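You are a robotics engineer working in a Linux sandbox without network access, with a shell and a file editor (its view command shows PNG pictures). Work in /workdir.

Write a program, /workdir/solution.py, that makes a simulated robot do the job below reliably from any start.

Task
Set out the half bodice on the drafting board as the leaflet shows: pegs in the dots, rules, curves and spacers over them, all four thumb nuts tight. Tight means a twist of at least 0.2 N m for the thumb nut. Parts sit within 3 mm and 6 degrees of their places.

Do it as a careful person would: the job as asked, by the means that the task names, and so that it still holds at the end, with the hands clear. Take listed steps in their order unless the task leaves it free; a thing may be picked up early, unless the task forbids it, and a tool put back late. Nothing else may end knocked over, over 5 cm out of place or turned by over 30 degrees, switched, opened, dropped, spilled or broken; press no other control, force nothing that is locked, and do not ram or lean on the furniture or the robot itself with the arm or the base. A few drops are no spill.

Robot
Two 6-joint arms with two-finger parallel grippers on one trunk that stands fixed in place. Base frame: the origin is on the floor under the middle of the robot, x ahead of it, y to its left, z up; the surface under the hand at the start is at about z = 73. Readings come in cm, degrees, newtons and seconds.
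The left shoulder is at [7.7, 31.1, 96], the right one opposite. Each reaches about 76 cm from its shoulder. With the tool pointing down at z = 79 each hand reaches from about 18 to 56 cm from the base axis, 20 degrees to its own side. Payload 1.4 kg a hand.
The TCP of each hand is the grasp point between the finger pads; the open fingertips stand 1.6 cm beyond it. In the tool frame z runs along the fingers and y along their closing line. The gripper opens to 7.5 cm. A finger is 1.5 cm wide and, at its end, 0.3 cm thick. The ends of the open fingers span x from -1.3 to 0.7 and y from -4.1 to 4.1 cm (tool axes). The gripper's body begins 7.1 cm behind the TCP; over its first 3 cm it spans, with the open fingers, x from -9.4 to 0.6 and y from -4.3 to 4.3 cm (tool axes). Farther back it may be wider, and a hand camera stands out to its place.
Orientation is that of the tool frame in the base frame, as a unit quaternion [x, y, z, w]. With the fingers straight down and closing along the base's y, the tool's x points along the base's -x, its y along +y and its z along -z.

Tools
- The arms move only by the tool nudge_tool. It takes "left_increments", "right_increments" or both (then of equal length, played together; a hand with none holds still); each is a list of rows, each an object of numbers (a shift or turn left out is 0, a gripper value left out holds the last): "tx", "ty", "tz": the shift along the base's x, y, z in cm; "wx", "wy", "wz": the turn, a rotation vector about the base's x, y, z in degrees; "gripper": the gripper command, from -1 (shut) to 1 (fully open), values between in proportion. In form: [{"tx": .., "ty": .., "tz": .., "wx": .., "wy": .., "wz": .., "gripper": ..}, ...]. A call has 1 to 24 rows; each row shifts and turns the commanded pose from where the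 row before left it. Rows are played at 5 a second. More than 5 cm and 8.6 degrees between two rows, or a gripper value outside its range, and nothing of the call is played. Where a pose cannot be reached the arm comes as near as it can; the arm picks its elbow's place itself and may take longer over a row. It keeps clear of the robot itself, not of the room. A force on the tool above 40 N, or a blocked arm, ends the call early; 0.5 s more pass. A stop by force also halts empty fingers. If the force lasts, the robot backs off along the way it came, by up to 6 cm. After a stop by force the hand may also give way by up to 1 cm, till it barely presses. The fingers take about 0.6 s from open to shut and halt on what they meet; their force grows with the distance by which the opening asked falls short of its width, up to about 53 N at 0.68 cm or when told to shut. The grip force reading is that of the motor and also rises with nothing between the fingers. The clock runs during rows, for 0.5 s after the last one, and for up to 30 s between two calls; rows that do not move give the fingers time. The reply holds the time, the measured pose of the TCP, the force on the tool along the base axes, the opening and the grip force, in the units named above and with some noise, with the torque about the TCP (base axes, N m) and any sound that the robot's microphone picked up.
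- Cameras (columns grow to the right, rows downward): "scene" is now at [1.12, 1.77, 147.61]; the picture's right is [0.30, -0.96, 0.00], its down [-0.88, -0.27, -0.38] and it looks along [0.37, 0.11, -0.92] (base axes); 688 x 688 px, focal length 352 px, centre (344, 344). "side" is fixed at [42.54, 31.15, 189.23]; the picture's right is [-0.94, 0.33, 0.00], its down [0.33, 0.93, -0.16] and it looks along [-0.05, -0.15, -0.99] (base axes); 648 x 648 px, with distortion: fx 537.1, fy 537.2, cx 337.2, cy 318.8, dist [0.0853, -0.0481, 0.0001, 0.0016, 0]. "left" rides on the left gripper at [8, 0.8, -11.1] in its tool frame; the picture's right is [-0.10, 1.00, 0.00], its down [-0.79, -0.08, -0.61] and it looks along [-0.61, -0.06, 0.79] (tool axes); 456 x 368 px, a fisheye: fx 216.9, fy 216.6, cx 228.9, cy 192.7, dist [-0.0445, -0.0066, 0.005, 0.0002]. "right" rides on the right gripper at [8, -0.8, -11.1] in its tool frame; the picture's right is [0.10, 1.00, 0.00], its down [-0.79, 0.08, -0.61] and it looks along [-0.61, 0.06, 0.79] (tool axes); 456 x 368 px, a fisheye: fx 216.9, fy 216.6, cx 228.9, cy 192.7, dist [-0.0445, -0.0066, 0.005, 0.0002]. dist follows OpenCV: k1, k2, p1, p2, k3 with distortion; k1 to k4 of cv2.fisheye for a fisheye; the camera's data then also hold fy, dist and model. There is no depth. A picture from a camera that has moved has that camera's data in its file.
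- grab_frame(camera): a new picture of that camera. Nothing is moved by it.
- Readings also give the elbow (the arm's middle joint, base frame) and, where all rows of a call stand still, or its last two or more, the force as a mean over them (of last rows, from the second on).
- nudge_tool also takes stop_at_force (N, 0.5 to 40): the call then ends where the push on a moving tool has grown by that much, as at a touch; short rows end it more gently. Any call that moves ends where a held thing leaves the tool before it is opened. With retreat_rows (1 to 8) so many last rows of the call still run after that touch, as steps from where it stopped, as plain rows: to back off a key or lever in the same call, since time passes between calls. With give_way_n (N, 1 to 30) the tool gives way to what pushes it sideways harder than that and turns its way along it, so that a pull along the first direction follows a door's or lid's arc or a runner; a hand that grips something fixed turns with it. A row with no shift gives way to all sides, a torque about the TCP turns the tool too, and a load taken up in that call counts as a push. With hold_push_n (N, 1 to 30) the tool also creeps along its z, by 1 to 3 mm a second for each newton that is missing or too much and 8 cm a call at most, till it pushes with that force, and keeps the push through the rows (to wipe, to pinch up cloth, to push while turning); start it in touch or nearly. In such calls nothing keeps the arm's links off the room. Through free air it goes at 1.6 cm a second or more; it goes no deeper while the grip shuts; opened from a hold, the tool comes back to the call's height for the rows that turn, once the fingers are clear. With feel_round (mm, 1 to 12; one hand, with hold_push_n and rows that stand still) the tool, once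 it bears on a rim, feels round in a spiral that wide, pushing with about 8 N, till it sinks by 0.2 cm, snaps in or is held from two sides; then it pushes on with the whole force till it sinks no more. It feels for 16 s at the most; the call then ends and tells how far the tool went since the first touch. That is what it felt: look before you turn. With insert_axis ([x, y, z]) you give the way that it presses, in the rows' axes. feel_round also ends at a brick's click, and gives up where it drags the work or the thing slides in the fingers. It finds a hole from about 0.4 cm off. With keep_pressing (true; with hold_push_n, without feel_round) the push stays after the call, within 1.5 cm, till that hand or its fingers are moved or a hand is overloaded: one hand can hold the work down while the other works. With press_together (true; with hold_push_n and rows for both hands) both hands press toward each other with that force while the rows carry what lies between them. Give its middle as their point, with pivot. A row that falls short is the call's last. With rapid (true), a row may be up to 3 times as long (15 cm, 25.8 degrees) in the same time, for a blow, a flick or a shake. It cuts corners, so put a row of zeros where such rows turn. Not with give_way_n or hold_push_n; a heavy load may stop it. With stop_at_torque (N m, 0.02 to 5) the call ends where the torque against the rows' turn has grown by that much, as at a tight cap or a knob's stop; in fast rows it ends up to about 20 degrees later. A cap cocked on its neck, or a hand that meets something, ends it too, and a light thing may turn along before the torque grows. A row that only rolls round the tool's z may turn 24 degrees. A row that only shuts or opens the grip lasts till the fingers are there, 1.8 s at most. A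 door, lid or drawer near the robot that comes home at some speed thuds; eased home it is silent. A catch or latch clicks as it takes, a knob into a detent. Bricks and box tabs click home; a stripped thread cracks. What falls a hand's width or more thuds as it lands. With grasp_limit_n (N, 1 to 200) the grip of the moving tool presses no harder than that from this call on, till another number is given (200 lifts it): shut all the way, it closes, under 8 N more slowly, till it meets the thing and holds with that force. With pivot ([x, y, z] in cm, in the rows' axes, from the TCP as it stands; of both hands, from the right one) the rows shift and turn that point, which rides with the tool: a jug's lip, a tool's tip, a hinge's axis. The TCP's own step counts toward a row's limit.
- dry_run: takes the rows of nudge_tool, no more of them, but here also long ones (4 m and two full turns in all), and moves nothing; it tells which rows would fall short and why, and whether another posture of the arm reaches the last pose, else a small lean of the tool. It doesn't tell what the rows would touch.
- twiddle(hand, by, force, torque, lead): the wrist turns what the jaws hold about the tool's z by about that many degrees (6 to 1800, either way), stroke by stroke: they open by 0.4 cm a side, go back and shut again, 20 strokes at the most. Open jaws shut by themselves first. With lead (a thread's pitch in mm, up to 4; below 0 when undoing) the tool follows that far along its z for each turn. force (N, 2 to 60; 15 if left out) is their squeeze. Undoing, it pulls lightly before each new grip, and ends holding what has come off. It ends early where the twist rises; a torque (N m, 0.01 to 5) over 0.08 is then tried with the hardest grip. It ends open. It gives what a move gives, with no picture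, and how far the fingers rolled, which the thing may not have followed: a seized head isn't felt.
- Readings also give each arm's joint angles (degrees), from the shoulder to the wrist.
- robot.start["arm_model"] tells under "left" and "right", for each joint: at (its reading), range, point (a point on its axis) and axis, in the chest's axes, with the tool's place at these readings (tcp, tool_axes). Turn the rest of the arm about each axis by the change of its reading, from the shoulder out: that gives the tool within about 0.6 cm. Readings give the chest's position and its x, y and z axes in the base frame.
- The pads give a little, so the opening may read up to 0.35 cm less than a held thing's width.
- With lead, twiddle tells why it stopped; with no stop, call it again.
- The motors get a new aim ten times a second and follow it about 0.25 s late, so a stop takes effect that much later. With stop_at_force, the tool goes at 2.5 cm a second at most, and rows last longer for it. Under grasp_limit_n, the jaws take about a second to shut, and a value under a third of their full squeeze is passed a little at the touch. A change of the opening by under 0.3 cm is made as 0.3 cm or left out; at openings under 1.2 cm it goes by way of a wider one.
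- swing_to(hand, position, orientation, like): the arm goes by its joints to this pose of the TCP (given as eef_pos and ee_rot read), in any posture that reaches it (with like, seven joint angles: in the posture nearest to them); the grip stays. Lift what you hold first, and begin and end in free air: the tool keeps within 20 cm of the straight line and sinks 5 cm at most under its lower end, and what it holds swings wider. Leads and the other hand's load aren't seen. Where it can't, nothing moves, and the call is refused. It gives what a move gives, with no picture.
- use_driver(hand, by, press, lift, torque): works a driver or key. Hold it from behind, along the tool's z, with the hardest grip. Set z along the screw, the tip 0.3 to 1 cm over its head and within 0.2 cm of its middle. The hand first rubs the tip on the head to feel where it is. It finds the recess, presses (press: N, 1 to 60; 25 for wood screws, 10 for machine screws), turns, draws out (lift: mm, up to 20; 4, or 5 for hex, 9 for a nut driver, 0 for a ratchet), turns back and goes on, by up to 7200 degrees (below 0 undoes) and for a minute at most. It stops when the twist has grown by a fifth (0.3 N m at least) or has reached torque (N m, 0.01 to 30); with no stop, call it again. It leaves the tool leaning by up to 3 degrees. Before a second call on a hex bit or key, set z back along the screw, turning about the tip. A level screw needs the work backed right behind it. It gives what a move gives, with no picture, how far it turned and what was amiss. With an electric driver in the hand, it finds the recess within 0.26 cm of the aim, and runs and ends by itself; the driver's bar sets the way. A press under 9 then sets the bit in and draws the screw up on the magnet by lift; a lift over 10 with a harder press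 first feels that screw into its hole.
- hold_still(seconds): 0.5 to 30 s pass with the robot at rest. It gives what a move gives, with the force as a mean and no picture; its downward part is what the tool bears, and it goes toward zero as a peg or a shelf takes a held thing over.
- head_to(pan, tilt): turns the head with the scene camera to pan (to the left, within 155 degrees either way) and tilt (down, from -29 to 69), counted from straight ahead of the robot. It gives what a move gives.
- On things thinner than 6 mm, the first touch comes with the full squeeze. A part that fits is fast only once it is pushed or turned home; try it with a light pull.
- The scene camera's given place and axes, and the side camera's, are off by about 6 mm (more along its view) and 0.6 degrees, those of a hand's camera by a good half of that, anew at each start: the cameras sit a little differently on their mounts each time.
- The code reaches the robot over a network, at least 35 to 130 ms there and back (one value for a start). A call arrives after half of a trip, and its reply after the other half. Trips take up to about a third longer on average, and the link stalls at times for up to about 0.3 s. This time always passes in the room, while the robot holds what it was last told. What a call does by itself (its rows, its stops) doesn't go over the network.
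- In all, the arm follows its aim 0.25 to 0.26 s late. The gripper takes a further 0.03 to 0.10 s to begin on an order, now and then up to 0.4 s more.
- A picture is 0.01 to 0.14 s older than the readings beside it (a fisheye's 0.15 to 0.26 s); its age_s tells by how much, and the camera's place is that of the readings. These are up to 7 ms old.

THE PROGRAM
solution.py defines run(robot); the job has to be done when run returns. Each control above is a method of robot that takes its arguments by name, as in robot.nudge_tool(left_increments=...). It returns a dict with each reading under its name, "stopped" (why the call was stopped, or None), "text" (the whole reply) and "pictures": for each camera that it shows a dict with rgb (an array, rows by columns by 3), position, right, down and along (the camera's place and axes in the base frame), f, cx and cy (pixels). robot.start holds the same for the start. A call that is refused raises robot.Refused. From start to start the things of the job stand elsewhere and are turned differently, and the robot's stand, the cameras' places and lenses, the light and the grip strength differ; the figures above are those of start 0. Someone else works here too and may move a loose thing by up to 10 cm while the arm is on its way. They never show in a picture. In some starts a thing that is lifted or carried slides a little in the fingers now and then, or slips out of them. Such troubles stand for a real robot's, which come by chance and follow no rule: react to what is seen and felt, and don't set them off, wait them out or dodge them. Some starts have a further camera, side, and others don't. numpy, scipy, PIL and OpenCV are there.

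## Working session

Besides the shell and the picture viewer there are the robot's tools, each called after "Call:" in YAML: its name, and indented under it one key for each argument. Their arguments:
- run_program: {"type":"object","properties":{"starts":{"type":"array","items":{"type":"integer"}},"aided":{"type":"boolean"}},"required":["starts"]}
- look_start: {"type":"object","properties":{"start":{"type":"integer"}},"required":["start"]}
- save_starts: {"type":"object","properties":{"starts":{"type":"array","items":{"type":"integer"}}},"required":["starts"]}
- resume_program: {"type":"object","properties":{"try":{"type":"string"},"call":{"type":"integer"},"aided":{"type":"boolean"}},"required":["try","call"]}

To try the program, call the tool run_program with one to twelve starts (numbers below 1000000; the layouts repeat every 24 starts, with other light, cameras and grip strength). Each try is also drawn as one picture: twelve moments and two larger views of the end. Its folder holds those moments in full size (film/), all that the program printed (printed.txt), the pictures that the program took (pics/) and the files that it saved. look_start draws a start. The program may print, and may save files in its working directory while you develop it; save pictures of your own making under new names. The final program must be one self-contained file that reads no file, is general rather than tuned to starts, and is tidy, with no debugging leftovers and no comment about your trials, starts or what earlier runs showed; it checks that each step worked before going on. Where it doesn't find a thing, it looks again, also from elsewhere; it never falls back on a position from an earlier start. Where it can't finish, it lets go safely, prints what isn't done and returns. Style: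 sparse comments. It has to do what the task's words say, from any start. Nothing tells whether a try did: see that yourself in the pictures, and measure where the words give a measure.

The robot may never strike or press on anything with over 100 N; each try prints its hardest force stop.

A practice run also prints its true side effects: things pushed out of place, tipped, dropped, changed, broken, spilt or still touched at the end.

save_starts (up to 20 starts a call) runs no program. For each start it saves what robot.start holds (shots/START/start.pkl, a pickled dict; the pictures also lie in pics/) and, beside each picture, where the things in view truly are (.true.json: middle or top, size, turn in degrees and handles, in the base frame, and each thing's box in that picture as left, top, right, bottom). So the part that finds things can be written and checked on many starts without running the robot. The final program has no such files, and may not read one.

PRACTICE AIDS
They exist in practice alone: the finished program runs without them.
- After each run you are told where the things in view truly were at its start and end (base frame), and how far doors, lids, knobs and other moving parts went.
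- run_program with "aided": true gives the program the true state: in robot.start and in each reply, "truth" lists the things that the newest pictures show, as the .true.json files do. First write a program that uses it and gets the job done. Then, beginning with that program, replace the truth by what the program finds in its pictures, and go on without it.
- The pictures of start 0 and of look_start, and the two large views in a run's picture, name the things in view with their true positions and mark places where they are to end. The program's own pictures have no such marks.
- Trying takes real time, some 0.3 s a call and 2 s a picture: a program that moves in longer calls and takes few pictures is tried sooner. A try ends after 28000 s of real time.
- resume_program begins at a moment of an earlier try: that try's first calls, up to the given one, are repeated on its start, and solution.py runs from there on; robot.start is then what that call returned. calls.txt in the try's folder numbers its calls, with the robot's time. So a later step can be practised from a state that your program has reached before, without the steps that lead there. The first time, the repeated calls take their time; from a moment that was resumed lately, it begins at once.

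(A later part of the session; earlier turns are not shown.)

```bash
cd /workdir && cat src/a_geom.py src/b_kin.py src/c_parts.py; ls; ls runs 2>/dev/null | tail -3
```

```text
import cv2
import numpy as np
from scipy.ndimage import gaussian_filter
from scipy.optimize import least_squares
from scipy.spatial.transform import Rotation

rad, deg, norm, inv = np.radians, np.degrees, np.linalg.norm, np.linalg.inv
UP = np.array([0.0, 0.0, 1.0])


class Trouble(Exception):
    """A step did not work out."""


# ---------------------------------------------------------------- geometry (cm, radians)

def rot(v):
    return Rotation.from_rotvec(v).as_matrix()


def rotvec(R):
    return Rotation.from_matrix(R).as_rotvec()


def about(axis, angle):
    """Rotation matrices about x, y or z (0, 1, 2) for an array of angles."""
    angle = np.asarray(angle, float)
    R = np.zeros(angle.shape + (3, 3))
    i, j = (axis + 1) % 3, (axis + 2) % 3
    R[..., axis, axis] = 1
    R[..., i, i] = R[..., j, j] = np.cos(angle)
    R[..., j, i] = np.sin(angle)
    R[..., i, j] = -np.sin(angle)
    return R


def pose(R=np.eye(3), p=(0, 0, 0)):
    T = np.zeros(np.broadcast_shapes(np.shape(R)[:-2], np.shape(p)[:-1]) + (4, 4))
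    T[..., :3, :3], T[..., :3, 3], T[..., 3, 3] = R, p, 1
    return T


def vec(*parts):
    return np.stack(np.broadcast_arrays(*parts), -1).astype(float)


def flat(x, y, z, yaw):
    return pose(about(2, yaw), vec(x, y, z))


def shift(p):
    return pose(p=np.asarray(p, float))


def lift(z):
    return shift(vec(0, 0, z))


def apply(T, X):
    origin = T[:3, 3] if T.ndim == 2 else T[..., None, :3, 3]
    return np.asarray(X, float) @ np.swapaxes(T[..., :3, :3], -1, -2) + origin


def move(R, v):
    return np.einsum("...ij,...j->...i", R, np.asarray(v, float))


def yaw_of(T):
    return np.arctan2(T[..., 1, 0], T[..., 0, 0])


def levelled(T, z):
    return flat(T[0, 3], T[1, 3], z, yaw_of(T))


def lean_of(T):
    return np.arccos(np.clip(T[..., 2, 2], -1, 1))


def tilt_of(T):
    """How far a tool's fingers lean away from its camera."""
    return np.arctan2(-T[..., 2, 0], -T[..., 2, 2])


def askew(T):
    return lean_of(T) > 0.01


def apart(A, B):
    return norm(A[:2, 3] - B[:2, 3])


def wrap(a):
    return (a + np.pi) % (2 * np.pi) - np.pi


def unit(v):
    return v / (norm(v, axis=-1, keepdims=True) + 1e-12)


def between(A, B, t):
    w = rotvec(B[:3, :3] @ A[:3, :3].T)
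    return pose(rot(np.outer(t, w)) @ A[:3, :3], A[:3, 3] + np.outer(t, B[:3, 3] - A[:3, 3]))


def eased(n):
    t = np.arange(1, n + 1) / n
    return t * t * (3 - 2 * t)


def pointing(yaw, tilt=0.0):
    """Tool orientation with level jaws, the fingers leaning away from the camera by tilt."""
    return about(2, yaw) @ about(1, np.pi - np.asarray(tilt))


def resample(points, step):
    """Evenly spaced points along a polyline, and its direction at each."""
    points = np.asarray(points, float)
    s = np.r_[0, np.cumsum(norm(np.diff(points, axis=0), axis=1))]
    n = max(1, round(s[-1] / step))
    at = (np.arange(n) + 0.5) * s[-1] / n

    def point(t):
        return np.stack([np.interp(t, s, c) for c in points.T], -1)

    return point(at), unit(point(at + 0.05) - point(at - 0.05))


def ring(centre, radius, n):
    a = (np.arange(n) + 0.5) * 2 * np.pi / n
    return centre + radius * vec(np.cos(a), np.sin(a), 0), vec(-np.sin(a), np.cos(a), 0)


def joined(pairs):
    return [np.concatenate(column) for column in zip(*pairs)]


def box(half_x, half_y):
    return vec(half_x * np.array([-1, 1, 1, -1, -1]), half_y * np.array([-1, -1, 1, 1, -1]), 0)


# ---------------------------------------------------------------- the robot's build
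# Joints: heading, shoulder, elbow, wrist pitch, wrist roll, spin.

SHOULDER, UPPER, FORE, WRIST, HAND = np.array(
    [[2.0, 0, 0], [0, 0, 26.4], [-6.0, 0, 24.5], [0, 0, 7.4], [4.46, 0, 16.6]])
LOW, HIGH = rad([-125, -50, 26, -83, -65, -114]), rad([125, 108, 162, 85, 65, 114])
LEAST_BEND = rad(11)
STIFFNESS = np.array([8000, 8000, 8000, 1000, 1000, 1000])  # N cm/rad
BACKLASH = rad([0.175, 0.08, 0.03, 0.07, 0.09, 0.09])
FRICTION = rad([0.37, 1.1, 0.65, 0.6, 0.6, 0.55]) + BACKLASH
PAD = np.array([[0.0, 0.0, 1.2]])
PLATE_X, PLATE_Y, PLATE_Z = 16.4, 41.5, (84.0, 86.2)
TIP_FRONT, TIP_BACK, TIP_Z = 0.65, -0.6, 1.6
# A finger's sections: z, the x of its back edge, its thickness.
FINGER = [(1.6, -0.6, 0.25), (1.0, -1.1, 0.33), (0.3, -1.8, 0.42), (-0.5, -2.5, 0.53), (-1.3, -3.3, 0.65),
          (-2.5, -4.4, 1.1), (-4.2, -6.0, 1.7), (-7.0, -9.4, 2.5)]


def chain(q):
    """Joint axes, joint places and tool pose, from the foot of the arm."""
    R1 = about(2, q[..., 0])
    R2, R3, R4 = (R1 @ about(1, q[..., 1:k].sum(-1)) for k in (2, 3, 4))
    R5 = R4 @ about(0, q[..., 4])
    R6 = R5 @ about(2, q[..., 5])
    p2 = move(R1, SHOULDER)
    p3 = p2 + move(R2, UPPER)
    p4 = p3 + move(R3, FORE)
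    p5 = p4 + move(R4, WRIST)
    axes = np.stack([R1[..., 2], R1[..., 1], R1[..., 1], R1[..., 1], R4[..., 0], R5[..., 2]], -2)
    return axes, np.stack([0 * p2, p2, p3, p4, p5, p5], -2), pose(R6, p5 + move(R6, HAND))


def jacobian(q, points):
    """How points given in the tool's frame move with each joint: points x 3 x 6."""
    axes, places, T = chain(q)
    return np.swapaxes(np.cross(axes, apply(T, points)[:, None] - places), 1, 2)


def unchain(T):
    R = T[..., :3, :3]
    w = T[..., :3, 3] - move(R, HAND)
    heading = np.arctan2(w[..., 1], w[..., 0])
    L = about(2, -heading) @ R
    roll = -np.arcsin(np.clip(L[..., 1, 2], -1, 1))
    pitch = np.arctan2(L[..., 0, 2], L[..., 2, 2]) % (2 * np.pi)
    spin = np.arctan2(L[..., 1, 0], L[..., 1, 1])
    x = np.hypot(w[..., 0], w[..., 1]) - SHOULDER[0] - WRIST[2] * np.sin(pitch)
    z = w[..., 2] - WRIST[2] * np.cos(pitch)
    a, b = norm(UPPER), norm(FORE)
    bend = np.arccos(np.clip((x * x + z * z - a * a - b * b) / (2 * a * b), -1, np.cos(LEAST_BEND)))
    shoulder = np.arctan2(x, z) - np.arctan2(b * np.sin(bend), a + b * np.cos(bend))
    elbow = bend - np.arctan2(FORE[0], FORE[2])
    return np.stack([heading, shoulder, elbow, pitch - shoulder - elbow, roll, spin], -1)


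def slack(q):
    """Degrees left to the nearest joint limit."""
    return deg(np.minimum(q - LOW, HIGH - q).min(-1))


def finger_points(opening, sections=FINGER, sides=(-1, 1)):
    return np.array([(x, side * (opening / 2 + y), z) for z, back, thick in sections for side in sides
                     for y in (0, thick) for x in np.linspace(TIP_FRONT, back, 3 if z > -1 else 5)])


def lowest_corner(T, opening):
    """The height of the lowest corner of the fingertips, for a tool pose."""
    return apply(T, finger_points(opening, FINGER[:1]))[..., 2].min(-1)


def off_plate(X, under=-np.inf):
    """How far each set of points keeps from the plate that the arms stand on."""
    x, y, z = np.moveaxis(X, -1, 0)
    return np.where(z > under, np.max([x - PLATE_X, np.abs(y) - PLATE_Y, z - PLATE_Z[1]], 0), np.inf).min(-1)


def grid(*axes):
    return np.stack(np.meshgrid(*axes, indexing="ij"), -1).reshape(-1, len(axes)).astype(float)


HOUSING = grid(np.linspace(-9.4, 0.6, 5), np.linspace(-4.3, 4.3, 4), (-7.1, -10))
LENS = np.array([8, 0, -11.1])
CAMERA = grid((-1.5, 1.5), (-1.5, 0, 1.5), (0, 1.5, 3)) @ about(1, rad(142.3)).T + LENS
BODY = np.vstack([HOUSING, CAMERA, grid((-8, -1), (-3.5, 3.5), (-16, -24)), vec((6, 3.5, 1), 0, (-13, -13.5, -14))])


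# ---------------------------------------------------------------- the kit
# The pattern is drafted in inches: u from the nape to the waist, v from the centre line outward.

TABLE, TOP, THICK = 73.0, 75.2, 0.8
BOARD = box(23.5, 15.0)
RACK = box(10.0, 1.6)
RACK_TOP = 74.8
PEG_LENGTH, PEG_IN_RACK, PEG_DEPTH = 4.6, 73.5, 1.5
GOLD, WOOD = 72, 42
# How far each hue may stray downward and upward.
HUE_GAPS = {4: (45, 20), 31: (18, 14), WOOD: (25, 20), 52: (14, 16), GOLD: (24, 30), 76: (17, 35), 170: (50, 32),
            214: (32, 26), 251: (26, 32), 300: (32, 42)}


def spot(u, v):
    return vec((np.asarray(u) - 8) * 2.54, (4.75 - np.asarray(v)) * 2.54, 0)


DOTS = dict(neck=spot(3, 0), chest=spot(9, 0), shoulder=spot(1, 7.5), mid=spot(5, 7.5), arm=spot(9, 7.5))
STUDS = dict(nape=spot(0, 3.5), under=spot(9, 9.5), side=spot(16, 8.5), waist=spot(16, 0))
STUD_HEIGHT = dict(nape=3.6, under=3.6, side=2.8, waist=2.8)
PINS = {**DOTS, **STUDS}
QUARTER = np.linspace(0, np.pi / 2, 40)
NECKLINE = spot(3 * np.cos(QUARTER), 3.5 * np.sin(QUARTER))
ARMHOLE = spot(5 + 4 * np.sin(QUARTER), 9.5 - 2 * np.cos(QUARTER))


def drawn_lines():
    strokes = [((0, 0), (16, 0)), ((0, 0), (0, 7.5)), ((0, 7.5), (5, 7.5)), ((7, 7.5), (9, 7.5)), ((9, 0), (9, 9)),
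               ((9, 9.5), (16, 8.5)), ((16, 0), (16, 8.5)), ((0.25, 4.5), (1, 7.5))]
    X, D = joined([resample([spot(*a), spot(*b)], 0.5) for a, b in strokes])
    clear = norm(X[:, None] - list(PINS.values()), axis=2).min(1) > 1.1
    return X[clear], D[clear]


LINES = drawn_lines()
DOT_RIMS = joined([ring(dot, 0.75, 14) for dot in DOTS.values()])
BOARD_RIM = resample(BOARD, 0.8)


class Slab:
    """A flat part: a band of even width along a spine, with holes. Its origin is the middle of its underside."""

    def __init__(self, hue, spine, holes, width, corner, height=THICK, collar=0.0):
        self.hue, self.width, self.height, self.collar = hue, width, height, collar
        self.round = len(spine) == 1
        self.spine, ways = (np.array(spine), vec([1], 0, 0)) if self.round else resample(spine, 0.5)
        self.home = self.spine.mean(0)
        self.spine, self.holes = self.spine - self.home, np.array(holes) - self.home
        self.headings = np.arctan2(ways[:, 1], ways[:, 0])
        r, c = width / 2, width / 2 - corner
        arc = corner * vec(np.sin(QUARTER), -np.cos(QUARTER), 0) + (c, -c, 0)
        cap = np.vstack([arc, arc[::-1] * (1, -1, 1)])
        side = r * np.cross(ways, UP)
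        loop = np.vstack([self.spine + side, apply(flat(*self.holes[-1], self.headings[-1]), cap),
                          (self.spine - side)[::-1], apply(flat(*self.holes[0], self.headings[0] + np.pi), cap)])
        self.outline, self.ways = resample(np.vstack([loop, loop[:1]]), 0.2 if self.round else 0.35)
        straight = not self.round and np.ptp(self.headings) < 0.01
        self.reversible = straight and len(holes) > 1 and norm(self.holes + self.holes[::-1]) < 0.1
        self.lopsided = straight and not self.reversible
        self.core = np.vstack([self.spine, self.holes]) + UP * height / 2
        self.middle = UP * (collar + height) / 2
        self.hull = np.vstack([self.outline + height * UP, self.outline + collar * UP, self.outline * (0.55 if collar else 1)])

    def silhouette(self, eye):
        """The outline as seen from eye: where a wall shows, its farther edge."""
        wall = np.sum((eye - self.outline) * np.cross(self.ways, UP), 1) * eye[2] > 0
        X, D = self.outline + np.outer(np.where(wall, self.collar, self.height), UP), self.ways * np.sign(eye[2])
        if self.round and norm(eye[:2]) > abs(eye[2]):
            z = np.outer(np.linspace(self.collar, self.height, 6)[1:-1], UP)
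            turn = np.arccos(self.width / 2 / max(norm(eye[:2]), self.width))
            flanks = [about(2, side * turn) @ unit(eye * (1, 1, 0)) * self.width / 2 for side in (1, -1)]
            return joined([(X, D), (z + flanks[0], 0 * z + UP), (z + flanks[1], 0 * z - UP)])
        return X, D

    def wall_top(self, eye):
        wall = (np.sum(unit((eye - self.outline) * (1, 1, 0)) * np.cross(self.ways, UP), 1) > 0.4) & (eye[2] > 0)
        return self.outline[wall] + UP * self.height, self.ways[wall]

    def hole_rims(self, eye):
        X, D = joined([ring(hole + UP * self.height * (eye[2] > 0), 0.46, 12) for hole in self.holes])
        return X, -D * np.sign(eye[2])

    def creases(self, eye):
        """All edges of a round part that show from eye."""
        near = np.cross(self.ways, UP) @ unit(eye) > 0.2
        X, D = self.outline[near], self.ways[near]
        edges = [self.silhouette(eye), (X + UP * (self.height if eye[2] > 0 else self.collar), D)]
        if abs(unit(eye)[2]) > 0.3:
            edges.append(ring(UP * self.height * (eye[2] > 0), 0.42, 20))
            edges += [(0.55 * X[::2] + z * UP, D[::2]) for z in (0, self.collar) if eye[2] < 0 < self.collar]
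        return joined(edges)


class Peg:
    hue, width, height, round, lopsided = GOLD, 0.8, PEG_LENGTH, True, False
    core = vec(0, 0, np.linspace(0.2, 4.4, 9))
    outline = ring(0, 0.4, 12)[0]
    holes, middle = np.zeros((1, 3)), UP * PEG_LENGTH / 2
    hull = np.vstack([outline + PEG_LENGTH * UP, outline])

    @staticmethod
    def silhouette(eye):
        """The sides and the top as seen from eye."""
        near = unit(eye * (1, 1, 0))
        right = np.cross(UP, near)
        z = np.outer(np.linspace(0.7, 3.9, 14), UP)
        a = np.linspace(-0.9, 0.9, 5)[:, None]
        out, way = np.cos(a) * near + np.sin(a) * right, np.cos(a) * right - np.sin(a) * near
        return joined([(z + 0.4 * right, 0 * z + UP), (z - 0.4 * right, 0 * z - UP), (PEG_LENGTH * UP - 0.24 * out, -way)])

    @staticmethod
    def tip(eye):
        """The outline of the chamfered tip."""
        right, a = unit(np.cross(UP, eye)), np.linspace(-0.6, 0.6, 9)[:, None]
        ways = np.cos(a) * np.cross(right, unit(eye)) + np.sin(a) * right
        end, shoulder = 0.21 * unit(ways * (1, 1, 0)), 0.4 * unit(ways * (1, 1, 0)) + 0.35 * UP
        return np.where(np.sum((end - shoulder) * ways, 1)[:, None] > 0, end, shoulder), np.cross(unit(eye), ways)


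def rule(hue, *pins):
    return Slab(hue, [PINS[pins[0]], PINS[pins[-1]]], [PINS[p] for p in pins], 2.6, 0.5), pins


def curve(hue, line, *pins):
    return Slab(hue, line, [PINS[p] for p in pins], 2.4, 1.2), pins


PARTS = dict(green=rule(170, "under", "side"), red=rule(31, "shoulder", "mid", "arm"),
             blue=rule(251, "neck", "chest", "waist"), orange=rule(52, "waist", "side"),
             yellow=rule(76, "chest", "arm", "under"), purple=curve(300, NECKLINE, "neck", "nape"),
             pink=curve(4, ARMHOLE, "mid", "under"), teal=rule(214, "nape", "shoulder"))
PEG = Peg()
SPACER = Slab(None, [0 * UP], [0 * UP], 2.2, 1.1)
NUT = Slab(GOLD, [0 * UP], [0 * UP], 2.76, 1.38, 1.4, 0.5)


def tipped(shape, lean):
    """The pose of a round thing that leans so far, resting on the ground with its middle over the origin."""
    T = pose(about(1, lean)) @ shift(-shape.middle)
    return lift(-apply(T, shape.hull)[..., 2].min(-1)) @ T


class Place:
    """Where something is to end, and the mouths where it meets its pins or its hole, in the board's frame."""

    def __init__(self, name, shape, pins, level):
        self.name, self.shape = name, shape
        self.pose = shift((PINS[pins[0]] if shape.round else shape.home) + level * UP)
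        tops = [0 if shape is PEG else STUD_HEIGHT.get(pin, PEG_LENGTH - PEG_DEPTH) for pin in pins]
        self.studs = np.array([pin in STUDS for pin in pins])
        self.mouths = np.array([PINS[pin] for pin in pins]) + np.outer(tops, UP)


def layer(level, *names):
    return [Place(f"the {name} part", *PARTS[name], level * THICK) for name in names]


def on_pins(what, shape, **levels):
    return [Place(f"the {what} at the {pin} point", shape, [pin], level * THICK) for pin, level in levels.items()]


STEPS = (on_pins("peg", PEG, **dict.fromkeys(DOTS, -PEG_DEPTH / THICK)) + layer(0, "green", "red", "blue")
         + on_pins("spacer", SPACER, nape=0, shoulder=1, mid=1) + layer(1, "orange", "yellow", "purple")
         + layer(2, "pink", "teal") + on_pins("thumb nut", NUT, waist=2, side=2, nape=3, under=3))


__pycache__
an1.py
an10.py
an11.py
an12.py
an13.py
an14.py
an15.py
an16.py
an17.py
an18.py
an19.py
an2.py
an20.py
an21.py
an22.py
an23.py
an24.py
an25.py
an26.py
an27.py
an28.py
an29.py
an3.py
an30.py
an31.py
an32.py
an33.py
an34.py
an35.py
an36.py
an37.py
an38.py
an4.py
an40.py
an41.py
an42.py
an43.py
an44.py
an45.py
an46.py
an47.py
an48.py
an49.py
an5.py
an50.py
an51.py
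an52.py
an53.py
an54.py
an55.py
an56.py
an57.py
an58.py
an6.py
an7.py
an8.py
an9.py
blob.py
cam.py
ck.py
dev.py
devnote.py
discs.pkl
e1.py
e2.py
ed.py
exp1.py
exp10.py
exp11.py
exp12.py
exp13.py
exp14.py
exp15.py
exp16.py
exp17.py
exp18.py
exp19.py
exp2.py
exp20.py
exp21.py
exp22.py
exp3.py
exp4.py
exp5.py
exp6.py
exp7.py
exp8.py
exp9.py
final.sh
kin.py
ln.sh
main.py
mk.sh
mont.py
notes.txt
pics
rs.sh
runs
shots
sm.py
solution.py
src
src_031
src_033
src_034
src_036
src_040
src_041
start0
t1.py
tab.py
trk.py
v
vm.py
vn.py
042_start5
042_start6
042_start7
```

```bash
cd /workdir && cat src/d_pic.py; cat vn.py sm.py rs.sh an47.py an56.py an58.py
```

```text
# ---------------------------------------------------------------- seeing

def summits(score, size, least, most=16):
    """Where the highest local peaks of a map lie, the best first."""
    peaks = np.argwhere((score == cv2.dilate(score, np.ones((size, size)))) & (score > least))
    return sorted(map(tuple, peaks), key=lambda p: -score[p])[:most]


class Picture:
    def __init__(self, data):
        self.rgb = data["rgb"].astype(np.float32)
        self.balance(self.rgb.reshape(-1, 3))
        self.f = np.array([data["f"], data.get("fy", data["f"])])
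        self.c = np.array([data["cx"], data["cy"]])
        self.fisheye = np.array(data["dist"]) if data.get("model") == "fisheye" else None
        axes = Rotation.from_matrix(np.c_[data["right"], data["down"], data["along"]]).as_matrix()
        self.place = pose(axes, data["position"])
        self.open = np.zeros(self.grey.shape, np.uint8)
        self.open[4:-4, 4:-4] = 1
        if self.fisheye is not None:
            v, u = np.indices(self.grey.shape)
            self.open[np.hypot(u - self.c[0], v - self.c[1]) > 1.02 * self.f[0]] = 0

    def balance(self, samples):
        """Take out the colour cast, given pixels that are mostly grey."""
        lit = samples[(samples.mean(1) > 30) & (samples.max(1) < 250)]
        if len(lit):
            self.rgb = self.rgb / np.median(lit / lit.mean(1, keepdims=True), 0)
        self.grey = self.rgb.mean(2)

    def bend(self, t):
        k, s = self.fisheye, t * t
        return 1 + s * (k[0] + s * (k[1] + s * (k[2] + s * k[3])))

    def project(self, X):
        if self.fisheye is None:
            return X[..., :2] / np.maximum(X[..., 2:], 1.0) * self.f + self.c
        r = np.hypot(X[..., 0], X[..., 1]) + 1e-9
        t = np.minimum(np.arctan2(r, X[..., 2]), 1.5)
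        return X[..., :2] * (t * self.bend(t) / r)[..., None] * self.f + self.c

    def pixel(self, X):
        return self.project(apply(inv(self.place), X))

    def eye(self, T):
        return apply(inv(T), self.place[:3, 3])

    @staticmethod
    def sample(image, uv):
        uv = np.atleast_2d(uv).astype(np.float32)
        return cv2.remap(image, uv.reshape(len(uv), -1, 2), None, cv2.INTER_LINEAR).reshape(uv.shape[:-1] + image.shape[2:])

    def span(self, length, z):
        """About how many pixels a length at height z covers."""
        return int(length * self.f[0] / (self.place[2, 3] - z)) | 1

    def shows(self, X):
        return self.sample(self.open, self.pixel(X)) > 0

    def hide_hull(self, X, grow=3):
        hull = cv2.convexHull(np.rint(self.pixel(X)).astype(np.int32))
        cv2.fillConvexPoly(self.open, hull, 0)
        cv2.polylines(self.open, [hull], True, 0, 2 * grow)

    def colour(self, hue, pure=False):
        """How much of this hue each pixel holds; greys give 0. With pure, shading and neighbouring hues are left out."""
        a, b = self.rgb @ np.float32([0.707, -0.707, 0]), self.rgb @ np.float32([0.408, 0.408, -0.816])
        c, s = float(np.cos(rad(hue))), float(np.sin(rad(hue)))
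        along, across = a * c + b * s, b * c - a * s
        if not pure:
            return np.maximum(along - 0.7 * np.abs(across), 0)
        below, above = (float(np.tan(rad(gap))) for gap in HUE_GAPS[hue])
        return np.maximum(along - np.maximum(across / above, -across / below), 0) / (self.grey + 15)

    def patches(self, hue, size):
        """Near 1 where this hue is at its strongest within size pixels, 0 where it is missing."""
        amount = self.colour(hue, True)
        return amount / (cv2.dilate(cv2.blur(amount, (3, 3)), np.ones((size, size))) + 0.04)

    def dark_marks(self, size):
        closed = cv2.morphologyEx(self.grey, cv2.MORPH_CLOSE, np.ones((size, size)))
        return (closed - self.grey) / (closed + 20)

    def contrast(self):
        level = np.log(self.grey + 20)
        return np.clip(level - cv2.GaussianBlur(level, (0, 0), 3), -0.15, 0.15)

    def edge_field(self):
        """At each pixel the strength of an edge, as a vector at twice the angle of its normal."""
        level = np.log(self.rgb + 20)
        u, v = cv2.Scharr(level, -1, 1, 0) / 32, cv2.Scharr(level, -1, 0, 1) / 32
        field = np.dstack([(u * u - v * v).sum(2), (2 * u * v).sum(2)])
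        steep = np.sqrt(norm(field, axis=2))
        return field * (self.open * steep / (steep + 0.03) / (cv2.dilate(steep, np.ones((3, 3))) + 1e-4) ** 2)[..., None]

    def search(self, layers, z, area, yaws, step=0.3):
        """Slide weighted point patterns over the plane at height z. Gives the best score and pose at each place."""
        half = int(max(norm(X[:, :2], axis=1).max() for _, X, _ in layers) / step) + 2
        xs, ys = (np.arange(lo - half * step, hi + half * step, step) for lo, hi in area)
        uv = self.pixel(vec(xs[:, None], ys, z))
        seen = self.sample(self.open, uv)
        view = np.dstack([cv2.GaussianBlur(self.sample(image, uv) * seen, (0, 0), 0.7) for image, _, _ in layers])
        best = None
        for yaw in yaws:
            pattern = np.zeros((2 * half + 1, 2 * half + 1, len(layers)), np.float32)
            for k, (_, X, weights) in enumerate(layers):
                i, j = np.rint(X @ about(2, yaw)[:2].T / step + half).astype(int).T
                np.add.at(pattern, (i, j, k), weights)
            score = cv2.matchTemplate(view, pattern, cv2.TM_CCORR)
            if best is None:
                best, turn = score, np.full(score.shape, yaw)
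            turn[score > best] = yaw
            best = np.maximum(best, score)
        return [(best[i, j], flat(xs[i + half], ys[j + half], z, turn[i, j])) for i, j in summits(best, 7, -np.inf)]

    def edge_axes(self, T, X, D):
        """The pixels of an outline, and there the ways along it and outward."""
        uv = self.pixel(apply(T, X))
        t = unit(self.pixel(apply(T, X + 0.01 * D)) - uv)
        return uv, t, t[:, ::-1] * (-1, 1)

    def trace(self, image, T, X, D, reach, least, ridge=False, own=None):
        """Look across an outline for where image falls outward, for a dark line, or for any change in a colour image.

        With own, only places count where that falls outward too.
        """
        keep = self.shows(apply(T, X)) if len(X) else np.zeros(0, bool)
        X, D = X[keep], D[keep]
        if not len(X):
            return X, X[:, :2], X[:, :2], np.zeros(0, bool)
        uv, t, n = self.edge_axes(T, X, D)
        s = np.arange(-reach - 3, reach + 3.01, 0.25)
        m = len(s) - 24

        def across(values):
            profile = sum(self.sample(values, (uv + k * t)[:, None] + s[:, None] * n[:, None]) for k in (-1, 0, 1)) / 3
            return lambda k: profile[:, 12 + k:12 + k + m]

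        at = across(image)
        if ridge:
            high, low = np.minimum(at(-10), at(10)), (at(-2) + at(0) + at(2)) / 3
            score = at(-8) + at(8) - at(-2) - at(2)
        elif image.ndim == 3:
            high, low = norm(at(-6) - at(6), axis=2), 0
            score = norm(at(-3) + at(-1) - at(1) - at(3), axis=2)
        else:
            high, low = at(-6), at(6)
            score = at(-4) + at(-2) - at(2) - at(4)
        good = high - low > least[0] + least[1] * np.maximum(high, low)
        if own is not None:
            at = across(own)
            good &= at(-8) > 1.3 * at(8) + 0.03
        good[:, 1:-1] &= (score[:, 1:-1] >= score[:, :-2]) & (score[:, 1:-1] >= score[:, 2:])
        good[:, [0, -1]] = False
        i, j = np.arange(len(X)), np.argmax(good * score / (1 + (s[12:-12] / reach) ** 2), 1).clip(1, m - 2)
        a, b, c = score[i, j - 1], score[i, j], score[i, j + 1]
        off = s[12 + j] + 0.25 * np.clip((a - c) / (2 * (a - 2 * b + c) - 1e-6), -0.5, 0.5)
        return X, uv + off[:, None] * n, n, good[i, j]

    def peg_tip(self, T, ahead):
        """How far along ahead a peg's tip lies from where T has it: the gold is followed to its end."""
        X, D = PEG.tip(self.eye(T))
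        uv, _, n = self.edge_axes(T, X, D)
        s = np.arange(-0.6 * norm(uv[4] - self.pixel(apply(T, PEG_LENGTH / 2 * UP))), 14, 0.2)
        at = uv + s[:, None, None] * n[4]
        gold = self.sample(self.colour(GOLD, True), at[:, 2:7]).mean(1)
        last = s[np.cumsum(np.minimum(gold, 0.3) - np.clip(0.25 * gold[:15].mean(), 0.05, 0.14)).argmax()]
        step = norm(self.sample(self.rgb, at - 0.8 * n) - self.sample(self.rgb, at + 0.8 * n), axis=2)
        score = (step / (step + 40)).mean(1) * np.exp(-((s - last) / 3) ** 2)
        return s[score.argmax()] / ((self.pixel(apply(T, X[4]) + 0.1 * ahead) - uv[4]) @ n[4] * 10)

    def edge_misses(self, P, U, n, frame):
        """How far points lie from their traced edges, and how that changes with turns and shifts in frame."""
        uv = self.pixel(P)
        G = np.stack([np.sum((self.pixel(P + 1e-3 * e) - uv) * n, 1) * 1e3 for e in frame[:3, :3].T], 1)
        return np.sum((uv - U) * n, 1), np.c_[np.cross(apply(inv(frame), P), G), G]

    def fit_board(self, start, frame, doubt, reaches):
        white = self.rgb.min(2)

        def edges(_, T, reach):
            X, D = BOARD_RIM
            sheer = np.sum((self.eye(T) - X) * np.cross(D, UP), 1) < 0
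            return [self.trace(white, T, *LINES, reach, (4, 0.1), ridge=True),
                    self.trace(white, T, DOT_RIMS[0], -DOT_RIMS[1], min(reach, 3), (8, 0.25)),
                    self.trace(white, T, X[sheer], D[sheer], reach, (4, 0.1))]

        return fit([self], start, frame, doubt, edges, reaches)

    def find_board(self, yaws):
        X, D = BOARD_RIM
        out = 0.6 * np.cross(D, UP)
        marks = np.vstack([LINES[0], np.repeat(list(PINS.values()), 8, 0)])
        layers = [(self.dark_marks(7), marks, 3 / len(marks)),
                  (4 * self.contrast(), np.vstack([X - out, X + out]), np.repeat([1, -1], len(X)) / len(X))]
        return self.search(layers, TOP, ((18, 58), (-20, 50)), yaws)[0][1]

    def aim_at_board(self, board):
        """Turn the camera by a few degrees so that the board's lines fall on dark lines of the picture."""
        dark = (self.dark_marks(7) > 0.2) & (cv2.dilate(self.grey, np.ones((5, 5))) > 90) & (self.open > 0)
        nearness = np.exp(-cv2.distanceTransform((~dark).astype(np.uint8), cv2.DIST_L2, 3) ** 2 / 18)
        turns = rot(rad(grid(np.arange(-9, 9.1, 0.75), np.arange(-9, 9.1, 0.75), np.arange(-6, 7, 2))))
        P = apply(inv(self.place) @ board, LINES[0][::2])
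        score = self.sample(nearness, self.project(P @ turns)).sum(1)
        self.place = self.place @ pose(turns[score.argmax()])

    def fingertip(self, tool, opening, side):
        """The pixel of a finger's front corner, where it stands against something bright."""
        tip, root = self.pixel(apply(tool, [fingertip(opening, side), (0.2, side * (opening / 2 + 0.3), -1.3)]))
        way = unit(tip - root)
        along, across = np.arange(-22, 14, 0.25), np.arange(-14, 14, 0.25)
        uv = tip + along[:, None, None] * way + across[:, None] * way[::-1] * (-1, 1)
        patch = self.sample(self.grey, uv)
        dark, bright = np.percentile(patch[:24], 10), np.median(patch[-60:])
        labels = cv2.connectedComponents((patch < (dark + bright) / 2).astype(np.uint8))[1]
        finger = labels == np.bincount(labels[:8].ravel(), labels[:8].ravel() > 0).argmax()
        end = np.flatnonzero(finger.any(1))[-1]
        if bright < 1.8 * dark or not 30 < end < len(along) - 4 or finger[end - 6].sum() > 28:
            return None
        return uv[end, 0] + (np.nonzero(finger[end - 8:end + 1])[1].mean() * (uv[0, 1] - uv[0, 0]))


def fit(pictures, start, frame, doubt, edges, reaches):
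    """Move a model from start till its edges lie on the pictures'.

    doubt: how far it may turn about and shift along the axes of frame. Gives the pose, the share of the
    visible edge points that agree, and their number.
    """
    T, total, prior = start, np.zeros(6), 1 / np.square(doubt)
    for reach in reaches:
        traces = [joined(edges(picture, T, reach)) for picture in pictures]
        found = np.concatenate([trace[3] for trace in traces])
        if found.sum() < 6:
            return start, 0.0, 0
        for _ in range(3):
            r, J = joined([picture.edge_misses(apply(T, X), U, n, frame) for picture, (X, U, n, _) in zip(pictures, traces)])
            w = found / (1 + (r / (0.4 * reach)) ** 2) ** 2 / (0.45 * reach) ** 2
            H = J.T @ (J * w[:, None]) + np.diag(prior)
            total -= np.linalg.solve(H, J.T @ (w * r) + prior * total)
            T = frame @ pose(rot(total[:3]), total[3:]) @ inv(frame) @ start
    agree = found & (np.abs(r) < 0.8)
    return T, agree.mean(), int(agree.sum())


def fit_part(pictures, shape, start, frame, doubt, reaches, floor=0):
    hues = {picture: picture.colour(shape.hue, True) for picture in pictures if shape.hue}

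    def edges(picture, T, reach):
        eye = picture.eye(T)
        X, D = shape.silhouette(eye)
        shown = apply(T, X)[:, 2] > floor
        X, D = X[shown], D[shown]
        holes = [] if shape is PEG else [picture.trace(picture.rgb, T, *shape.hole_rims(eye), min(reach, 2 if shape is SPACER else 3), (12, 0))]
        if shape is SPACER:
            return [picture.trace(picture.grey, T, X, -D, min(reach, 2.5), (5, 0.1)),
                    picture.trace(picture.grey, T, *shape.wall_top(eye), min(reach, 2), (12, 0.25))] + holes
        if reach > 3:
            return [picture.trace(hues[picture], T, X, D, reach, (0.04, 0.25))]
        return [picture.trace(picture.rgb, T, X, D, reach, (10, 0), own=hues[picture])] + holes

    return fit(pictures, start, frame, doubt, edges, reaches)


def fingertip(opening, side):
    return vec(0.62, side * (opening / 2 + 0.1), 1.55)


# view notes: vn.py run [filter] -> v/a.png
from dev import *
SH={**{n:s for n,(s,_) in PARTS.items()},'peg':PEG,'nut':NUT,'spacer':SPACER}
def pics(run):
    G=pickle.load(open(f"runs/{run}/notes.pkl","rb"))[0];F=sorted(glob.glob(f'runs/{run}/pics/*.png'),key=lambda f:int(os.path.basename(f).split('_')[0]))
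    return dict(zip(G,F[-len(G):]))
def show(run,nums,k=2,crop=None,plain=False):
    N=pickle.load(open(f'runs/{run}/notes.pkl','rb'))[1];P=pics(run);ims=[]
    for n in nums:
        if nums and n not in nums: continue
        p=Picture(loadpic(P[n]));im=canvas(p,k);im*=230/np.percentile(im,98)
        for tag,m,place,op,name,T in N:
            if m!=n or T is None or plain: continue
            p.place=place
            if name is None: dots(im,p.pixel(apply(T,np.vstack([LINES[0],DOT_RIMS[0]]))),k,(0,255,0),1 if k>2 else 0)
            else: dots(im,p.pixel(apply(T,SH[name].silhouette(apply(inv(T),place[:3,3]))[0])),k,(255,0,0),1)
        if crop: im=im[crop[1]*k:crop[3]*k,crop[0]*k:crop[2]*k].copy()
        ims.append(label(im,str(n)))
    return ims
OFF=0
if __name__=='__main__':
    import argparse;a=argparse.ArgumentParser();a.add_argument('run');a.add_argument('nums',type=int,nargs='*');a.add_argument('-k',type=int,default=2);a.add_argument('-c',type=int,nargs=4);a.add_argument('-n',type=int,default=2);a.add_argument('-o',type=int,default=0);a.add_argument('-p',action='store_true');a=a.parse_args();OFF=a.o
    save('v/a.png',tile(show(a.run,a.nums,a.k,a.c,a.p),a.n))
import sys,re,glob
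for d in sorted(glob.glob(f'runs/{sys.argv[1]}_start*'),key=lambda s:int(s.split('start')[1])):
    out=[];cur=None;last=None
    for l in open(d+'/notes.txt'):
        m=re.search(r'PLAN the (.*) (left|right) (seat|relay|drag) (\S+) tilt (\S+)',l)
        if m:
            w=m[1].split();name=w[0][:3] if w[-1]=='part' else w[0][:2]+w[-2][:2].title()
            if name!=last: out.append(' '+name+':')
            last=name;t=float(m[5]);out.append(m[2][0].upper()+('%d'%t if t>5 else '')+dict(seat='',relay='>',drag='~')[m[3]])
        elif ' dip ' in l: out.append('.')
        elif 'TROUBLE' in l: out.append('?' if 'in sight' in l else '!')
        elif ' STOP ' in l and 'torque' not in l: out.append('F')
        elif ' tighten ' in l: out.append('T')
        elif 'DONE' in l: out.append(' DONE')
        elif ' cpu ' in l: out.append(' '+' '.join(l.split()[1:3]))
    print(d.split('start')[1],re.sub(r'\?+','?',''.join(out)))
#!/bin/bash
# rs.sh RUN starts...
r=$1;shift
for s in "$@"; do echo "== $s"; grep -E "DROP|FOUND|PLAN|TROUBLE|SET|SKIP|NUTOK|FAILED|EXC|cpu|MISSED" runs/${r}_start$s/notes.txt | grep -v "TROUBLE dropped" | sed -E 's/ t[0-9]+ w[0-9]+//; s/PLAN the .* (left|right) /PLAN \1 /; s/\[[^]]*\] \[[^]]*\]$//; s/([0-9])\.00/\1/g' | cut -c1-110; done
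# disc detection margins in head pictures
from vn import *
import dev,sys
dev.note=lambda *a:0
SHP={**{n:s for n,(s,_) in PARTS.items()},'peg':PEG,'nut':NUT,'spacer':SPACER}
def jobat(run,c=None):
    C=pickle.load(open(f'runs/{run}/cks.pkl','rb'))
    if c is None: c=[k for k,v in C.items() if any(t['pose'] is not None for t in v['things'])][0]
    d=C[c];j=Job.__new__(Job);j.__dict__.update(d['job']);j.things=[];j.arms=[];j.letdowns=[]
    for t in d['things']:
        x=Thing(t['name'],SHP[t['name']]);x.__dict__.update(t);x.place=None if x.place is None else STEPS[x.place];j.things.append(x)
    for a in d['arms']:
        x=Arm.__new__(Arm);x.astray=False;x.__dict__.update(a);x.load=None;j.arms.append(x)
    return j,c
class FR:
    def __init__(s,f): s.f=f
    def grab_frame(s,camera): return {'pictures':{camera:loadpic(s.f)}}
def stockpic(j,f):
    j.robot=FR(f);j.park_all=lambda:0;p=j.scene()
    hide_prism(p,apply(j.leaflet,LEAFLET),TABLE,LEAFLET_TOP)
    for t in j.things:
        if t.pose is not None and not t.shape.round or t.place is not None: hide_thing(p,t.shape,t.pose,-0.1 if t.place is None else .3)
    if j.rack is not None: hide_prism(p,apply(j.rack,RACK*(1,.8,1)),TABLE+1,RACK_TOP+1.5)
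    hide_prism(p,apply(j.board,BOARD),TOP-.5,TOP)
    return p
if __name__=='__main__':
  out=[]
  for run in sorted(os.path.basename(r) for r in glob.glob('runs/03[134]_*')):
    try: j,c=jobat(run);P=pics(run)
    except Exception as e: continue
    f=[P[k] for k in P if k<=c and 'scene' in P[k]][-1];p=stockpic(j,f)
    s=''
    for shape,n in ((NUT,4),(SPACER,3)):
        F=dev.find_discs(p,shape,WORK_AREA,TABLE)
        s+=' | '+' '.join('%.2f'%x for x,_ in F[:n])+' ; '+' '.join('%.2f(%.0f,%.0f)'%(x,*T[:2,3]) for x,T in F[n:n+1]).ljust(14)
        for x,T in F[:n]:
            hide_thing(p,shape,T,-.1)
            if T[1,3]<-35 or T[1,3]>62 or T[0,3]<25: s+='?(%.0f,%.0f)'%tuple(T[:2,3])
    print(run[2:].replace('_start','/'),s,flush=True)
# offline harness for look_round
from an47 import *
def rounds(pat,name=None):
    for run in sorted(os.path.basename(r) for r in glob.glob(f'runs/{pat}')):
        try: G,N,TR=pickle.load(open(f'runs/{run}/notes.pkl','rb'))
        except Exception: continue
        P=pics(run);views=[]
        for tag,m,place,op,nm,T in N:
            if tag=='round': views.append((m,place,op))
            elif tag=='site':
                vs,views=views,[]
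                if name and nm not in name: continue
                j,_=jobat(run,m);V=[]
                for n,pl,o in vs:
                    p=Picture(loadpic(P[n]));p.place=pl;p.open=cv2.imdecode(o,0);p.number=n;V.append(p)
                tr={tuple(t['centre']):t for n,_,_ in vs for t in TR.get(n,[]) if nm in t['name']}
                yield run,m,j,V,SHP[nm],place,list(tr.values())
def crop(p,shape,T,r=30,k=4,mark=True):
    u,v=np.rint(p.pixel(apply(T,shape.middle))).astype(int)
    im=canvas(p,k);im*=230/np.percentile(p.rgb,98)
    if mark: dots(im,p.pixel(apply(T,shape.silhouette(p.eye(T))[0])),k,(255,0,0),1)
    im=cv2.copyMakeBorder(im,400,400,400,400,0);u,v=np.clip(u,-50,500)*k+400,np.clip(v,-50,400)*k+400
    return im[v-r*k:v+r*k,u-r*k:u+r*k].copy()
if __name__=='__main__':
    for run,m,j,V,shape,site,tr in rounds(sys.argv[1],sys.argv[2].split(',')):
        print(run,m,site[:3,3],[(t['centre'],t['tilt']) for t in tr])
        rel=j.relief(*j.loose(shape))
        for guesses in fallen_discs(V,shape,site,rel):
            fits=[fit_part(V,shape,T,shift(apply(T,shape.middle)),(0.15,0.15,0.15,0.3,0.3,0.05),(4,2.5,1.5)) for T in guesses]
            fits.sort(key=lambda f:-f[2])
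            print('   ',apply(fits[0][0],shape.middle),[(round(float(s),2),c,int(deg(lean_of(T)))) for T,s,c in fits])
from an56 import *
def nt(tag,*a):
    if tag in('discs','fits','hull'): print('      ',tag,str([x for x in a[0] if x[0]>0.2] if tag=='discs' else a).replace('array','')[:200])
dev.note=nt
for run,m,j,V,shape,site,tr in rounds(sys.argv[1],sys.argv[2].split(',')):
    print(run,m,[(t['centre'],t['tilt']) for t in tr if shape is not PEG or t['tilt']>3 or t['centre'][2]==75.3])
    for T in find_fallen(V,shape,site,j.relief(*j.loose(shape))): print('   ',apply(T,shape.middle),int(deg(lean_of(T))))
```

```bash
cd /workdir && ls runs | grep 042; ./rs.sh 042 0 7 | cut -c1-130
```

```text
042_start0
042_start1
042_start4
042_start5
042_start6
042_start7
== 0
c123 PLAN left seat 1.17 tilt 10 10 0 0 
c139 DROP peg 0.15 [49.41 35.36 82.14]
c150 FOUND peg [48.83 35.33 73.39] 73.39 lean 90 yaw -119.60
c153 PLAN left drag 0.67 tilt 15 15 90 90 
c159 TROUBLE the peg is not where it was
c171 FOUND peg [48.94 35.31 73.39] 73.39 lean 90 yaw -121.66
c174 PLAN left drag 0.72 tilt 13.65 13.65 90 90 
c180 TROUBLE the peg is not where it was
c192 FOUND peg [48.98 35.49 73.39] 73.39 lean 90 yaw -122.25
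c195 PLAN left drag 0.73 tilt 13.65 13.65 90 90 
c218 FOUND peg [48.99 35.22 73.39] 73.39 lean 90 yaw -121.47
c218 PLAN left drag 0.73 tilt 13.65 13.65 90 90 
c221 TROUBLE the peg is not where it was
c233 FOUND peg [48.9  35.04 73.39] 73.39 lean 90 yaw 60.06
c236 PLAN left drag 0.69 tilt 15 15 90 90 
c257 FOUND peg [49.15 35.14 73.39] 73.39 lean 90 yaw 60.89
c257 PLAN left drag 0.75 tilt 25 25 90 90 
c262 TROUBLE the peg is not where it was
c262 SKIP 0 
c264 PLAN left seat 1.21 tilt 0 0 0 0 
c279 DROP peg 0.30 [50.57 26.22 82.41]
c294 PLAN left seat 1.30 tilt 0 0 0 0 
c310 DROP peg 0.70 [46.35 15.27 82.86]
c321 FOUND peg [53.22 19.86 73.39] 73.39 lean 90 yaw -48.58
c324 PLAN left drag 0.88 tilt 9.77 9.77 90 90 
c345 FOUND peg [52.62 24.46 73.39] 73.39 lean 90 yaw -79.64
c345 PLAN left drag 3.85 tilt 3.97 3.97 90 90 
c366 FOUND peg [52.53 24.42 73.39] 73.39 lean 90 yaw -80.86
c366 PLAN left drag 2.84 tilt 24.23 24.23 90 90 
c389 FOUND peg [50.8  24.05 73.39] 73.39 lean 90 yaw 101.12
c389 PLAN left relay 41.09 tilt -0 -0 90 90 
c419 FOUND peg [24.99 10.28 75.59] 75.59 lean 90 yaw -53.16
c419 PLAN right relay 9.65 tilt 48 -42 90 0 
c452 FOUND peg [25.1   0.24 77.5 ] 75.20 lean 0 yaw -91.23
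c452 PLAN left seat 0.58 tilt 0 0 0 0 
c486 SET 1
c486 PLAN right seat 2.35 tilt -0 0 0 0 
c503 DROP nut 0.15 [44.08 -8.71 82.53]
c514 FOUND nut [54.98 -5.57 73.95] 73 lean 0 yaw 0
c514 FOUND nut [ 49.93 -11.95  73.45] 74.40 lean 180 yaw 180
c517 PLAN left relay 48.30 tilt 48 -42 180 90 
c547 FOUND nut [29.07 32.18 76.58] 76.58 lean 90 yaw -94.34
c547 PLAN left relay 6.19 tilt -36 44 90 10 
c576 FOUND nut [40.01  4.43 76.15] 75.20 lean 0 yaw 0
c576 PLAN right seat 3.12 tilt 0 0 0 0 
c605 NUTOK 16 
c607 PLAN left seat 5.55 tilt 0 0 0 0 
c623 TROUBLE the left arm was stopped on its way: None
c631 DROP nut 0 [10.07 57.29 97.87]
c645 PLAN right seat 9.53 tilt -10 -10 0 0 
c659 DROP nut 0.70 [28.62 -0.94 82.71]
c670 FOUND nut [31.36 -0.36 76.15] 75.20 lean 0 yaw 0
c673 PLAN right seat 2.80 tilt 0 0 0 0 
c695 NUTOK 17 
c696 PLAN left seat 5.95 tilt 35 35 0 0 
c717 DROP spacer 0.70 [41.7  32.5  82.68]
c728 FOUND spacer [42.61 30.95 75.6 ] 75.20 lean 0 yaw 0
c731 PLAN left seat 0.53 tilt 0 0 0 0 
c746 DROP spacer 0.30 [39.39 35.02 82.91]
c757 FOUND spacer [41.97 33.09 75.6 ] 75.20 lean 0 yaw 0
c760 PLAN left seat 0.53 tilt 0 0 0 0 
c790 SET 8
c793 cpu 74.46
== 7
c111 PLAN left seat 2.08 tilt 0 0 0 0 
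c127 DROP peg 0.30 [49.94 33.47 82.38]
c141 PLAN left seat 2.09 tilt 0 0 0 0 
c165 DROP peg 0.30 [50.05 32.11 82.18]
c177 FOUND peg [49.48 41.27 75.59] 75.59 lean 90 yaw -88.96
c180 PLAN left relay 9.17 tilt 48 -42 90 0 
c184 TROUBLE the peg is not where it was
c196 FOUND peg [51.11 43.24 74.54] 73.33 lean 58.16 yaw -153.49
c199 PLAN left relay 2.74 tilt 28.16 -30 58.16 0 
c214 TROUBLE the fingers did not close on the peg
c227 FOUND peg [50.92 43.31 74.48] 73.34 lean 60.17 yaw -148.49
c230 PLAN left relay 4.76 tilt 24.17 -36 60.17 0 
c241 TROUBLE the fingers did not close on the peg
c254 FOUND peg [50.94 43.26 74.58] 73.32 lean 56.77 yaw -151.32
c257 PLAN left relay 2.45 tilt 32.77 -24 56.77 0 
c265 TROUBLE the fingers did not close on the peg
c278 FOUND peg [50.91 43.24 74.75] 73.30 lean 50.80 yaw -148.83
c281 PLAN left relay 3.52 tilt 32.80 -18 50.80 0 
c296 TROUBLE the fingers did not close on the peg
c296 SKIP 0 
c298 PLAN left seat 2.16 tilt 0 0 0 0 
c313 DROP peg 0.50 [49.18 22.16 82.51]
c324 FOUND peg [41.42 16.63 75.59] 75.59 lean 90 yaw -143.12
c327 PLAN right relay 7.54 tilt 48 -42 90 0 
c360 FOUND peg [27.83  4.93 77.5 ] 75.20 lean 0 yaw 158.06
c360 PLAN left seat 0.59 tilt 0 0 0 0 
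c397 SET 1
c397 PLAN right seat 4.97 tilt 10 10 0 0 
c414 DROP nut 0.50 [42.73 -3.3  82.75]
c425 FOUND nut [50.63 -9.27 73.95] 73 lean 0 yaw 0
c425 FOUND nut [54.72  7.23 73.95] 73 lean 0 yaw 0
c428 PLAN right seat 5.10 tilt 10 10 0 0 
c446 DROP nut 0.50 [47.39 -0.69 82.04]
c458 FOUND nut [54.77  7.31 73.95] 73 lean 0 yaw 0
c458 FOUND nut [60.65 -3.5  73.95] 73 lean 0 yaw 0
c458 FOUND nut [52.76 -0.45 73.45] 74.40 lean 180 yaw 180
c461 PLAN right relay 47.62 tilt 48 -42 180 90 
c494 PLAN left seat 3.67 tilt 10 10 0 0 
c517 NUTOK 16 
c518 PLAN left seat 9.16 tilt -10 -10 0 0 
c532 DROP nut 0.30 [42.44  3.48 81.8 ]
c543 FOUND nut [44.38  6.44 75.65] 76.60 lean 180 yaw 180
c546 PLAN left relay 46.76 tilt 48 -42 180 90 
c580 FOUND nut [30.82 36.92 76.58] 76.58 lean 90 yaw -91.75
c580 PLAN left relay 6.29 tilt -36 44 90 10 
c606 FOUND nut [42.57  9.63 76.15] 75.20 lean 0 yaw 0
c606 PLAN left seat 2.17 tilt 0 0 0 0 
c628 NUTOK 17 
c629 PLAN left seat 1.40 tilt 0 0 0 0 
c642 DROP spacer 0.30 [47.94 28.86 82.52]
c653 FOUND spacer [50.96 26.74 73.4 ] 73 lean 0 yaw 0
c656 PLAN left seat 0.85 tilt 10 10 0 0 
c672 DROP spacer 0.15 [47.86 32.1  82.5 ]
c683 FOUND spacer [50.62 31.31 73.4 ] 73 lean 0 yaw 0
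c686 PLAN left seat 0.84 tilt 10 10 0 0 
c715 SET 8
c717 cpu 76.41
```

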